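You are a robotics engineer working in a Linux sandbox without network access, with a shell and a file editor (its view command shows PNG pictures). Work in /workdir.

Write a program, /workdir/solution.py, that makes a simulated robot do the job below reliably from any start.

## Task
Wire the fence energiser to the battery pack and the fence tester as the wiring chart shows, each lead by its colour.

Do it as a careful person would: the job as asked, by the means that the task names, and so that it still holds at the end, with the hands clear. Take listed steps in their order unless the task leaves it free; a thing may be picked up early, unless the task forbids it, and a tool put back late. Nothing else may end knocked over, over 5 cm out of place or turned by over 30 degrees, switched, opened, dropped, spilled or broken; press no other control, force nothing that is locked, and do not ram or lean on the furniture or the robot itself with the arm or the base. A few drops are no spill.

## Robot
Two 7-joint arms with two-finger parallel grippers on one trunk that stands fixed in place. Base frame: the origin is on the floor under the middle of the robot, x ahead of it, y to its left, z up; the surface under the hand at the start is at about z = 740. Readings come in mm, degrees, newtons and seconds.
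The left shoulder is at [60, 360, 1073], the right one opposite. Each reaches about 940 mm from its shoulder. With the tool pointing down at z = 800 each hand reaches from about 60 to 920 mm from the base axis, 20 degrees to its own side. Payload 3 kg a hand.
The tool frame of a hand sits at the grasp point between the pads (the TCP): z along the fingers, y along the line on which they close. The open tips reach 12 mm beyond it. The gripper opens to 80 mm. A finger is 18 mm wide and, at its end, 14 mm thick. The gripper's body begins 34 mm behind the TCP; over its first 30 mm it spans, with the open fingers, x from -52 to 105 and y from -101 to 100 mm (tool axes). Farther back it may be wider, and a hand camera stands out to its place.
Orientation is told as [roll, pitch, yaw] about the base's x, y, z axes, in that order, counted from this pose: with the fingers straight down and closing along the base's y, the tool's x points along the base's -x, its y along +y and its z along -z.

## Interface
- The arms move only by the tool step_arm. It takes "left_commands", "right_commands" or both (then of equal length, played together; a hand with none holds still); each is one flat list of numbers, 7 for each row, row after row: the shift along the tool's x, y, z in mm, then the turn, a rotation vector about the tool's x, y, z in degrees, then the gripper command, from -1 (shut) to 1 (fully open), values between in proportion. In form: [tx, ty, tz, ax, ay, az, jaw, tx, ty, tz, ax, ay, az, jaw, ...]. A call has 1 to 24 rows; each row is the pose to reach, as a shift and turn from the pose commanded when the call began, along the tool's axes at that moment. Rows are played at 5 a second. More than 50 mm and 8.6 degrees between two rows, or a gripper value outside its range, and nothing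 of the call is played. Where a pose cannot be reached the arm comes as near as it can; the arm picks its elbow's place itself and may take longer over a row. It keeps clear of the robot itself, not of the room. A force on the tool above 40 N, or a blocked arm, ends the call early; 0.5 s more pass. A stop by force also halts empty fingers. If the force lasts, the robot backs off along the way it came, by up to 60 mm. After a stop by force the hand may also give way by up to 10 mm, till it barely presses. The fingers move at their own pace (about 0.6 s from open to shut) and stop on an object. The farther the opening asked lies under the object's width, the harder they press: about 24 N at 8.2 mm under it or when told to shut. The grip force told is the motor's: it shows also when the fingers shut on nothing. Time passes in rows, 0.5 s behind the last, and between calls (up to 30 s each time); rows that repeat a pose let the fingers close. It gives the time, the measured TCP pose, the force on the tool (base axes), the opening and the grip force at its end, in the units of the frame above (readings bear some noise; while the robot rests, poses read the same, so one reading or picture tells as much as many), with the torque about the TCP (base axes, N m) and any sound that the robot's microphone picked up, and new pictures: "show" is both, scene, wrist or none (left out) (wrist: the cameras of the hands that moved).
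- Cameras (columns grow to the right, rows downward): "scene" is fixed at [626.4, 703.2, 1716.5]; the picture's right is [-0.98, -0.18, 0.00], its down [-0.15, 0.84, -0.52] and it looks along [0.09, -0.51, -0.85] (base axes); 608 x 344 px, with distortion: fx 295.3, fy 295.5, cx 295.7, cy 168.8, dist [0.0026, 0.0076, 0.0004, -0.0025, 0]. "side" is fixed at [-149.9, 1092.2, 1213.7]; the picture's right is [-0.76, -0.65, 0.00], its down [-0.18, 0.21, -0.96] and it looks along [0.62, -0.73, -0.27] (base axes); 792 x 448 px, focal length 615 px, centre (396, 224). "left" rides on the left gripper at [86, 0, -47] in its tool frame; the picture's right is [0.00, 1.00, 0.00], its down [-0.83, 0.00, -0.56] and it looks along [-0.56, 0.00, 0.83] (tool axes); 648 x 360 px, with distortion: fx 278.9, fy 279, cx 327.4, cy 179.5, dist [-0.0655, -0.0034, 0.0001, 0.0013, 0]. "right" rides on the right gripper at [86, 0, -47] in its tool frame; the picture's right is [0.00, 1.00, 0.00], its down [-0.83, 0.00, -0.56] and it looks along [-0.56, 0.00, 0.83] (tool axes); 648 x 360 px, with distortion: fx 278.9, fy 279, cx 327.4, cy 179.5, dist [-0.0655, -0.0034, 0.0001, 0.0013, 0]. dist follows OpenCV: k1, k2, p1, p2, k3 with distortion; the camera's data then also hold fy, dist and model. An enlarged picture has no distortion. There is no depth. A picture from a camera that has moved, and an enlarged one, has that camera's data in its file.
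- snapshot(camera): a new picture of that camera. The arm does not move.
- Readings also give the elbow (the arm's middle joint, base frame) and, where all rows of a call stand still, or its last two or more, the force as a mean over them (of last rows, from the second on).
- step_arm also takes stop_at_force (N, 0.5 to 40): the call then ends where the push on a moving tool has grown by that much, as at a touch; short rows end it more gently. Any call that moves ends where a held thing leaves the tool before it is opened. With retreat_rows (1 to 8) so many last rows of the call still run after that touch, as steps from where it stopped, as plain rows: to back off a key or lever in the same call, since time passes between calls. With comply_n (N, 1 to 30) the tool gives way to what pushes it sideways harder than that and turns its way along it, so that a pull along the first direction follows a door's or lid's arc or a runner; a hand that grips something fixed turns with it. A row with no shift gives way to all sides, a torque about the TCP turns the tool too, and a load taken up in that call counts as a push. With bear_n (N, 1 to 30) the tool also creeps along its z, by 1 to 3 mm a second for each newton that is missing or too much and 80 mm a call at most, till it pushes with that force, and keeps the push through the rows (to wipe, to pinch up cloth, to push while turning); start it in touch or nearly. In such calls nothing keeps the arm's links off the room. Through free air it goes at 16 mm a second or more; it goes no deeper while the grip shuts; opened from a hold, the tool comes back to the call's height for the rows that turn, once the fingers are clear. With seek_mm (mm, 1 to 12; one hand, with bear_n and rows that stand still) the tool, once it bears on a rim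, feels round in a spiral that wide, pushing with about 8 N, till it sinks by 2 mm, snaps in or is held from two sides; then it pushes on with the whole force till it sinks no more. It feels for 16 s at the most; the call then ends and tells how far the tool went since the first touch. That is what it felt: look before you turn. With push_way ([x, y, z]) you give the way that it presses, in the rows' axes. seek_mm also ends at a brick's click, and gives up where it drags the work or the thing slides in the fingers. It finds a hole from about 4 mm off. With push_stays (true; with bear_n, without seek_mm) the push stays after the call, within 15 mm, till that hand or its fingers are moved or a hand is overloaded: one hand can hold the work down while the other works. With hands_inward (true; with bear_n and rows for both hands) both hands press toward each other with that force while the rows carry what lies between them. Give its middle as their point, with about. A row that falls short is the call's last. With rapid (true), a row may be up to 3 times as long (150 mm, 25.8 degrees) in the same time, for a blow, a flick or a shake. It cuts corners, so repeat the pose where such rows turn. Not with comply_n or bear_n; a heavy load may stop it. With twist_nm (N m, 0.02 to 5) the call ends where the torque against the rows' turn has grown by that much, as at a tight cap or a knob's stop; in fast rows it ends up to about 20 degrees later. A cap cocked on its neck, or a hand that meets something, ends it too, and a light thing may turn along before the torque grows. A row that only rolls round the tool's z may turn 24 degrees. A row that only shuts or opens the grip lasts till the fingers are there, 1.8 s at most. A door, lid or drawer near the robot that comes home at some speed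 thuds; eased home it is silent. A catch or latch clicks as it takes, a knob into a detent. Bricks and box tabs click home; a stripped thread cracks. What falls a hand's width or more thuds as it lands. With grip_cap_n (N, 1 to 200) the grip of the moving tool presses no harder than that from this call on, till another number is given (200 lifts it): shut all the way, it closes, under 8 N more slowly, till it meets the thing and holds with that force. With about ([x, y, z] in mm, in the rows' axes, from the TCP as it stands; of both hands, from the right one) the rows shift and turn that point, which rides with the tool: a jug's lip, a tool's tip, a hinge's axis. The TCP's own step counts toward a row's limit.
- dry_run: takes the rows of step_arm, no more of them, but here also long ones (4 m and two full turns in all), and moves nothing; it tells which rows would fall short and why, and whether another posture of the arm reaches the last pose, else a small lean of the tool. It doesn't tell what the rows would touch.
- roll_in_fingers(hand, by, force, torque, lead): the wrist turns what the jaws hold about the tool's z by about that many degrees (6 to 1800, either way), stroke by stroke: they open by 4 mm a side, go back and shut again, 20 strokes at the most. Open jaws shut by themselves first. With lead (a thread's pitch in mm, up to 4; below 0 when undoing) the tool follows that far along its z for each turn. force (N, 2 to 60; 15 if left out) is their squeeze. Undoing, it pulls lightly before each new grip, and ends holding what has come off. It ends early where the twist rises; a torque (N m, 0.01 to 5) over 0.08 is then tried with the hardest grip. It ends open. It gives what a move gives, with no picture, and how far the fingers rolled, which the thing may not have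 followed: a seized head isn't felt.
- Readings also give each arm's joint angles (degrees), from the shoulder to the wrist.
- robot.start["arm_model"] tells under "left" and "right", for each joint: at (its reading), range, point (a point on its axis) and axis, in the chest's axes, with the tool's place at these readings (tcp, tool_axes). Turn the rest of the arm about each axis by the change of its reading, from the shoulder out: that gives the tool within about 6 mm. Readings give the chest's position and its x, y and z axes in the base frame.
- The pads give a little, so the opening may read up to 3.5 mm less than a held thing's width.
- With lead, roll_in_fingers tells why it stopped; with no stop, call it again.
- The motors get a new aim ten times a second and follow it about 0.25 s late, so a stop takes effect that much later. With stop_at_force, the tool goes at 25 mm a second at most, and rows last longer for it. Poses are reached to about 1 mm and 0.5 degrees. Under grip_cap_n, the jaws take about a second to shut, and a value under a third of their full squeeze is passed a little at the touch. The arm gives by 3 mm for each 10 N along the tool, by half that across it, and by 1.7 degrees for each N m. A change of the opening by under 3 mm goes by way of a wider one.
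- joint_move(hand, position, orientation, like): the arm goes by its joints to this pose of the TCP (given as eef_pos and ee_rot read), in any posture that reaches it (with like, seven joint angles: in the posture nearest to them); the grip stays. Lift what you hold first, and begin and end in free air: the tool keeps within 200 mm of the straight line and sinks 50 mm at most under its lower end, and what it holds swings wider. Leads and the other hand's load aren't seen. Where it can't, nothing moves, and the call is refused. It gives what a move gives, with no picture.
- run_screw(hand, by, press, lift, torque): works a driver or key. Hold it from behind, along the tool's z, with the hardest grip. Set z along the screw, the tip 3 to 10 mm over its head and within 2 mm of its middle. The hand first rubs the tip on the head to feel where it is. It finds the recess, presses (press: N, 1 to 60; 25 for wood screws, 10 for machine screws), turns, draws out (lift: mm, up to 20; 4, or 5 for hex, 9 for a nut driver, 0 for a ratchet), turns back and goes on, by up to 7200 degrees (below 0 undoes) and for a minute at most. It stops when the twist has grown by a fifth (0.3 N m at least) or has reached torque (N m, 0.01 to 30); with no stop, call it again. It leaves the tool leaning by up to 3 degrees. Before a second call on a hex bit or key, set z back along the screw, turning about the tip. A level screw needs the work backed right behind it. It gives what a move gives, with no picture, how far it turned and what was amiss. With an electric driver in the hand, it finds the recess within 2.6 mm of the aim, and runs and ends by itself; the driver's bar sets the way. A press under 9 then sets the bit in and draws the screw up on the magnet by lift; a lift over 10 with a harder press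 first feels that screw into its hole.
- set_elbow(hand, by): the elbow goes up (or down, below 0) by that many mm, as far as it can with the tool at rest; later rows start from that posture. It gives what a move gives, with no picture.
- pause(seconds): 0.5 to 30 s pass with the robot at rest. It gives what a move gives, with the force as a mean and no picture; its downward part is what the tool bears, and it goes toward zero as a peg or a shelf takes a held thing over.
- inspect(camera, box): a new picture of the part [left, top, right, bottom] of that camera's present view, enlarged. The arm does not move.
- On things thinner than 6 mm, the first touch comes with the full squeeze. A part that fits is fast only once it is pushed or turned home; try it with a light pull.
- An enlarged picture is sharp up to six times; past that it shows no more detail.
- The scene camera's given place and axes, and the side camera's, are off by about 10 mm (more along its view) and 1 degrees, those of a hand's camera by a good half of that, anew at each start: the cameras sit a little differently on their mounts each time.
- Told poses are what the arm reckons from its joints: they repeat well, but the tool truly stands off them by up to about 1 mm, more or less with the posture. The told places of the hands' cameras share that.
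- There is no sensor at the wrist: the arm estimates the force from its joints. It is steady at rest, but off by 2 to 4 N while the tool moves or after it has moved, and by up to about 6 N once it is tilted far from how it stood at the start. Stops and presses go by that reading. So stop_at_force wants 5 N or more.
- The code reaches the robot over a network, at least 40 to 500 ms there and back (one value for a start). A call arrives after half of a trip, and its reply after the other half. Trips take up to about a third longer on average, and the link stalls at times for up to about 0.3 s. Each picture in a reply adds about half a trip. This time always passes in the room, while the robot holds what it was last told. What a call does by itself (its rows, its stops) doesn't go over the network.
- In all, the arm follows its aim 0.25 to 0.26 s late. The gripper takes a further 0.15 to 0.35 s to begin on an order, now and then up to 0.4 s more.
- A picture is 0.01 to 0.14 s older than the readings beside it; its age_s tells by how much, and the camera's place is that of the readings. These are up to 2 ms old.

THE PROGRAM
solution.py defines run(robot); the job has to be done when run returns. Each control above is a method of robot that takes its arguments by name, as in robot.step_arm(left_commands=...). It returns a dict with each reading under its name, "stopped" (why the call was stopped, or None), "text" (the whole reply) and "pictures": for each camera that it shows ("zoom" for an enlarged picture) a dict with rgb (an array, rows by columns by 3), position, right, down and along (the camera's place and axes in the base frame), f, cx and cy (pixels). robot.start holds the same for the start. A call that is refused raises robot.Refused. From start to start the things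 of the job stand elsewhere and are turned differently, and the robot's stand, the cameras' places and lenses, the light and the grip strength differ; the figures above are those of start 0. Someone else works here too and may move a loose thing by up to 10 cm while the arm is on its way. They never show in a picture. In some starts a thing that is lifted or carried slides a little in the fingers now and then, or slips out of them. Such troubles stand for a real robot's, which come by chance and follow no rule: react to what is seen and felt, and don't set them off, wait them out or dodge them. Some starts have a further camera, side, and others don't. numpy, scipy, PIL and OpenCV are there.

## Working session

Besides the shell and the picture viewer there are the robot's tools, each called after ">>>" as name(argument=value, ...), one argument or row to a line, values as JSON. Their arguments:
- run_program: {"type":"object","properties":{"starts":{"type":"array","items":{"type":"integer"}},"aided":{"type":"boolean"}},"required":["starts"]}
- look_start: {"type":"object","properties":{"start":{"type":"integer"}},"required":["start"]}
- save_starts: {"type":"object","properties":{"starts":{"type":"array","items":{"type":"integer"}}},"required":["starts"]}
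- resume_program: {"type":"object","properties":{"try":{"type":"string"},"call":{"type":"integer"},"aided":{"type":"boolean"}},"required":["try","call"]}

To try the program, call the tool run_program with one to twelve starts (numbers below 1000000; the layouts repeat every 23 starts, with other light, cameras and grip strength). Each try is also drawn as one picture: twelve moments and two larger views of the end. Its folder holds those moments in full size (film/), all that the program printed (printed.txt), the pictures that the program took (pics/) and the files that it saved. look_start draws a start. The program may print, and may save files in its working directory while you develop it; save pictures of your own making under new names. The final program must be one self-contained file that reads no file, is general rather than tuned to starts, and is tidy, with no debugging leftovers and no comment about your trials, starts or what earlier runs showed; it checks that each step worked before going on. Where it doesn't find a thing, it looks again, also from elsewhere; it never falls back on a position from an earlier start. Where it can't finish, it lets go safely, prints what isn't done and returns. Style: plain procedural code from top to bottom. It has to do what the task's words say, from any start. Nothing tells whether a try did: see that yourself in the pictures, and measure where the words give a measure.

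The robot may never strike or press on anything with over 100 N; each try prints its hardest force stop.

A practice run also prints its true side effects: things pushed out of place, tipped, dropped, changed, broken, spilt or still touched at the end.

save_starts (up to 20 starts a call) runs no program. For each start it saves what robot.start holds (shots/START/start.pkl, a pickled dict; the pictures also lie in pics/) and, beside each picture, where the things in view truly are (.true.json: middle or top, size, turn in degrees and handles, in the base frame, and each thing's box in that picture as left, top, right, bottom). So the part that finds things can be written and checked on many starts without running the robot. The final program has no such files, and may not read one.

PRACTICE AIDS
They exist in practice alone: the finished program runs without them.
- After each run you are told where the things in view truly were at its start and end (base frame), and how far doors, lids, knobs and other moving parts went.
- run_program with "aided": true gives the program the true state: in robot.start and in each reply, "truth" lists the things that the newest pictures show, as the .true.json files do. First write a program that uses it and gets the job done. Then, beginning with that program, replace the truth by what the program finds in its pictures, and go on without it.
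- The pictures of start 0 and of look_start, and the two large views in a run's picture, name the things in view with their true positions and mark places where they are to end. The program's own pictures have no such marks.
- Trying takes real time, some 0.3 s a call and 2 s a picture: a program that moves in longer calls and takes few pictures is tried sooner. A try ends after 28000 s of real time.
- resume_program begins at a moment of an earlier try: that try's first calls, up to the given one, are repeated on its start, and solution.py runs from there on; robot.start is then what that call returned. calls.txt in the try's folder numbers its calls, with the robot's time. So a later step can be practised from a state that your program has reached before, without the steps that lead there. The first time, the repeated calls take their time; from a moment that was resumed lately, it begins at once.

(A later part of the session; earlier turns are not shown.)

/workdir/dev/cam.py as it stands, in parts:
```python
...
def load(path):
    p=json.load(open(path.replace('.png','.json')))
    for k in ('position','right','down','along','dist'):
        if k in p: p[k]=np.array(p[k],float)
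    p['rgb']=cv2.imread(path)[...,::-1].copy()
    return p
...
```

View /workdir/v/a.png

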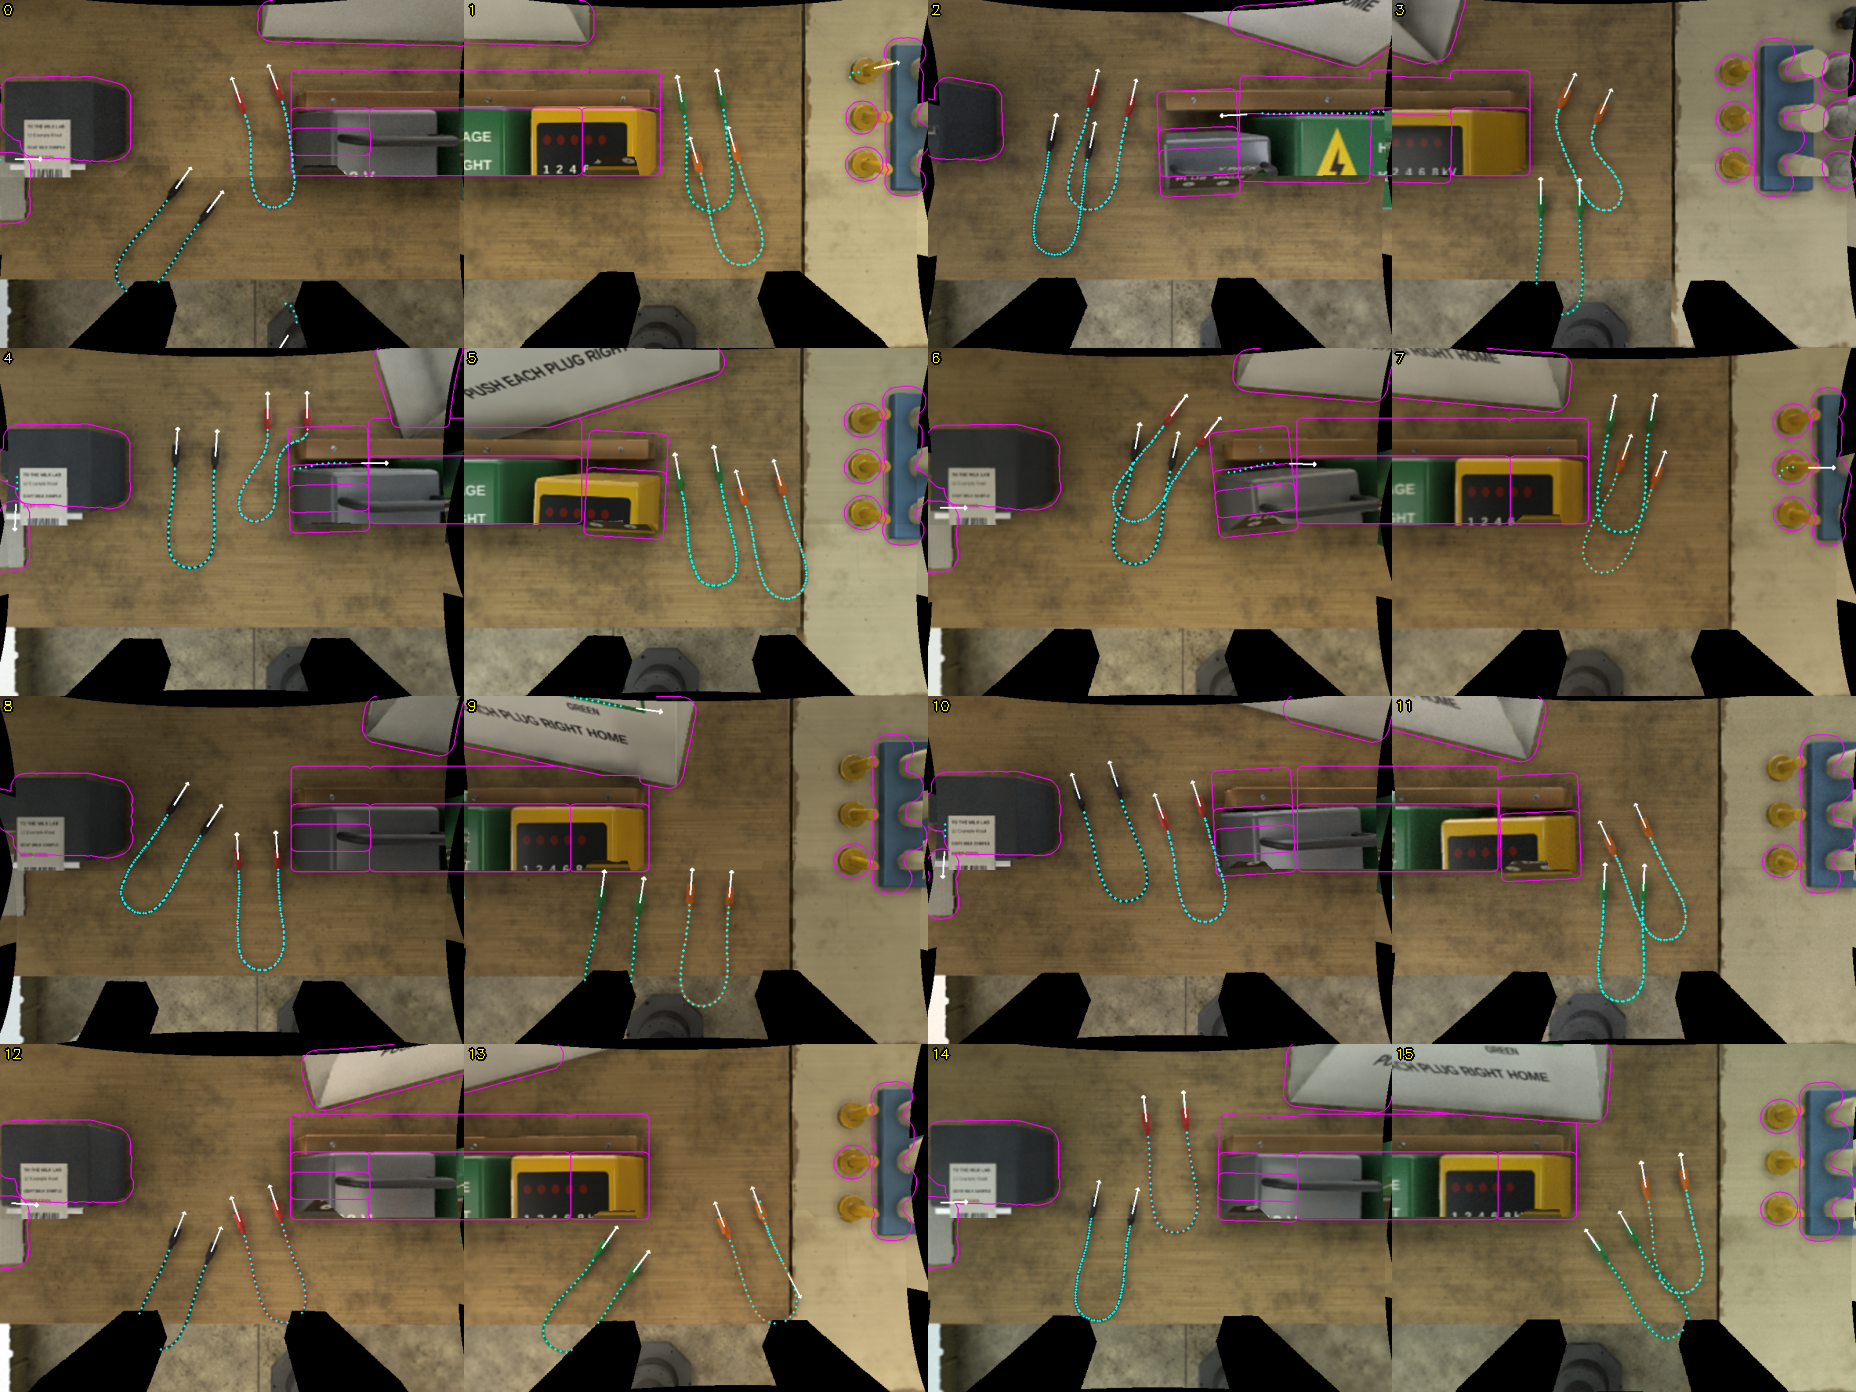

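```bash
cd /workdir && cut -c1-230 runs/009_start24/printed.txt | head -12; grep -v '^    ' runs/007_start5/printed.txt | sed -n 11,40p | cut -c1-260; python - <<'EOF'
import pickle
D=pickle.load(open('runs/009_start24/data.pkl','rb'))
print([k for k in D[2][2]]); print(D[1][2]['text'][:600]); print({k:v for k,v in D[2][2]['pictures']['left'].items() if k!='rgb'})
EOF
```

```text
left t 2.8 to [680 540 940] at [679.9, 540.4, 939.5] [0.1, 10.1, -90.2] F [-0.5, 0.9, 1.5] w 80.1 0.0 None None [-47.5, 29.3, 37.2, 105.2, -34.5, 53.2, -82.9]
left t 6.0 to [790 500 950] at [789.9, 500.4, 950.0] [0.0, 33.9, -180.0] F [-0.2, 1.9, 0.1] w 80.1 0.1 None None [-56.1, 45.4, 48.6, 100.9, -58.1, 20.8, -155.9]
left t 8.0 to [640 500 930] at [639.8, 499.6, 930.4] [-0.1, 39.9, 179.9] F [-0.2, 0.1, 0.3] w 80.1 0.0 None None [-60.4, 26.0, 35.9, 121.9, -107.8, -5.3, -102.8]
left t 10.2 to [610 290 850] at [609.6, 289.7, 850.8] [0.0, 54.9, -179.9] F [-0.2, 0.6, 1.3] w 80.1 0.1 None None [-66.2, 50.2, 66.2, 137.9, -154.8, 43.9, -61.7]
left t 12.8 to [600 500 950] at [599.8, 500.1, 950.3] [0.0, 34.0, -179.9] F [0.5, 0.3, 0.8] w 80.1 0.1 None None [-85.5, 20.7, 60.5, 139.0, -61.6, 1.1, -150.1]
right t 15.6 to [ 680 -220  940] at [679.6, -219.7, 940.0] [0.0, 9.9, 89.9] F [0.0, -0.9, 2.3] w 80.1 0.1 None None [-9.0, 27.2, 26.9, 103.6, -25.7, 57.4, -59.3]
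right t 18.9 to [ 790 -180  950] at [790.3, -179.5, 950.1] [0.1, 34.0, 180.0] F [1.0, -1.5, 1.4] w 80.1 0.0 None None [-12.5, 37.1, 28.8, 98.3, -59.9, 23.6, -122.9]
right t 20.3 to [ 640 -180  930] at [640.0, -180.0, 929.9] [-0.4, 40.3, 179.8] F [2.5, -0.6, 1.2] w 80.1 0.0 None None [-7.1, 17.7, 19.9, 124.9, -99.3, 12.1, -75.1]
right t 22.1 to [610  10 850] at [609.7, 10.1, 849.9] [0.1, 54.9, 179.9] F [2.1, -1.7, 2.1] w 80.1 0.1 None None [11.4, 35.8, 28.0, 114.8, -118.7, 44.0, -46.1]
right t 23.9 to [ 600 -180  950] at [600.1, -179.8, 949.5] [-0.3, 34.2, 179.9] F [0.6, -0.8, 0.8] w 80.1 0.0 None None [-9.7, 9.4, 22.8, 134.6, -74.6, 10.3, -97.0]
                                                                                                                                                                                                                                      
left t 31.5 to [703.  255.  788.5] at [703.7, 255.6, 788.4] [0.1, 35.3, -179.6] F [-0.4, 0.7, -0.7] w 11.8 22.0 None [-38.3, 54.4, 46.1, 110.1, -116.7, 28.1, -87.6]
time: 36.6
left_eef_pos: [722.0, 256.5, 788.4]
left_ee_rot: [-0.3, 34.4, -179.8]
left_contact_force: [-0.5, -0.4, -1.0]
left_mean force: [-6.39, 2.27, 0.75]
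left_wrist_torque: [0.21, -0.1, 0.04]
left_width: 11.8
left_finger_force: 21.2
left_joint angles: [-36.4, 55.6, 45.0, 106.6, -111.8, 27.6, -92.6]
left_elbow: [331.3, 488.0, 1203.0]
right_eef_pos: [678.2, -52.1, 836.0]
right_ee_rot: [0.5, -44.4, 88.3]
right_contact_force: [-0.8, 0.6, -1.8]
right_mean force: [-1.03, 0.98, -2.51]
right_wrist_torque: [0.14, -0.26, -0.14]
right_width: 80.0
right_finger_force: 0.0
right_joint angles: [-3.1, 44.0, 27.4, 101.9, 47.5, 32.9, -113.0]
right_elbow: [333.9, -336.9, 1250.1]
left joints allow a turn about the tool's z of: [210.0, -230.0]
the left tool went since the first touch: [6.8, -0.1, 0.3]
chest position: [0.2, -0.1, 1072.9]
chest axes: [[1.0, 0.0, -0.0002], [0.0, 1.0, 0.0], [0.0002, 0.0, 1.0]]
heard: snap
stops so far: 2, the hardest at 40 N
stopped in row 4 (left hand): it sank and bears again, or is held from two sides; the commanded pose is now the measured one
left t 37.9 to [722.  256.5 788.4] at [721.9, 256.5, 788.1] [-0.1, 35.1, -179.7] F [-1.0, -0.2, -0.5] w 11.8 21.6 None [-36.5, 55.7, 44.9, 106.6, -113.4, 27.4, -91.2]
['stopped', 'text', 'time', 'stops so far', 'truth', 'pictures']
left t 39.1 to [723.  256.5 788.4] at [722.0, 256.8, 788.2] [-0.1, 34.8, 179.8] F [-5.2, 0.9, -1.2] w 11.8 21.3 None [-36.5, 55.7, 44.8, 106.5, -112.8, 27.1, -92.2]
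['stopped', 'text', 'time', 'left_eef_pos', 'left_ee_rot', 'left_contact_force', 'left_wrist_torque', 'left_width', 'left_finger_force', 'left_joint angles', 'left_elbow', 'right_eef_pos', 'right_ee_rot', 'right_contact_force', 'right_wrist_torque', 'right_width', 'right_finger_force', 'right_joint angles', 'right_elbow', "left joints allow a turn about the tool's z of", 'chest position', 'chest axes', 'truth', 'pictures']
taken
{'position': array([ 834.4,  500.8, 1037.1]), 'right': array([ 8.0e-04, -1.0e+00, -1.3e-03]), 'down': array([-1.0e+00, -8.0e-04,  5.2e-03]), 'along': array([-0.0052,  0.0013, -1.    ]), 'f': 278.9, 'cx': 327.4, 'cy': 179.5, 'fy': 279.0, 'dist': array([-0.0655, -0.0034,  0.0001,  0.0013,  0.    ]), 'model': 'radial', 'age_s': 0.025}
```

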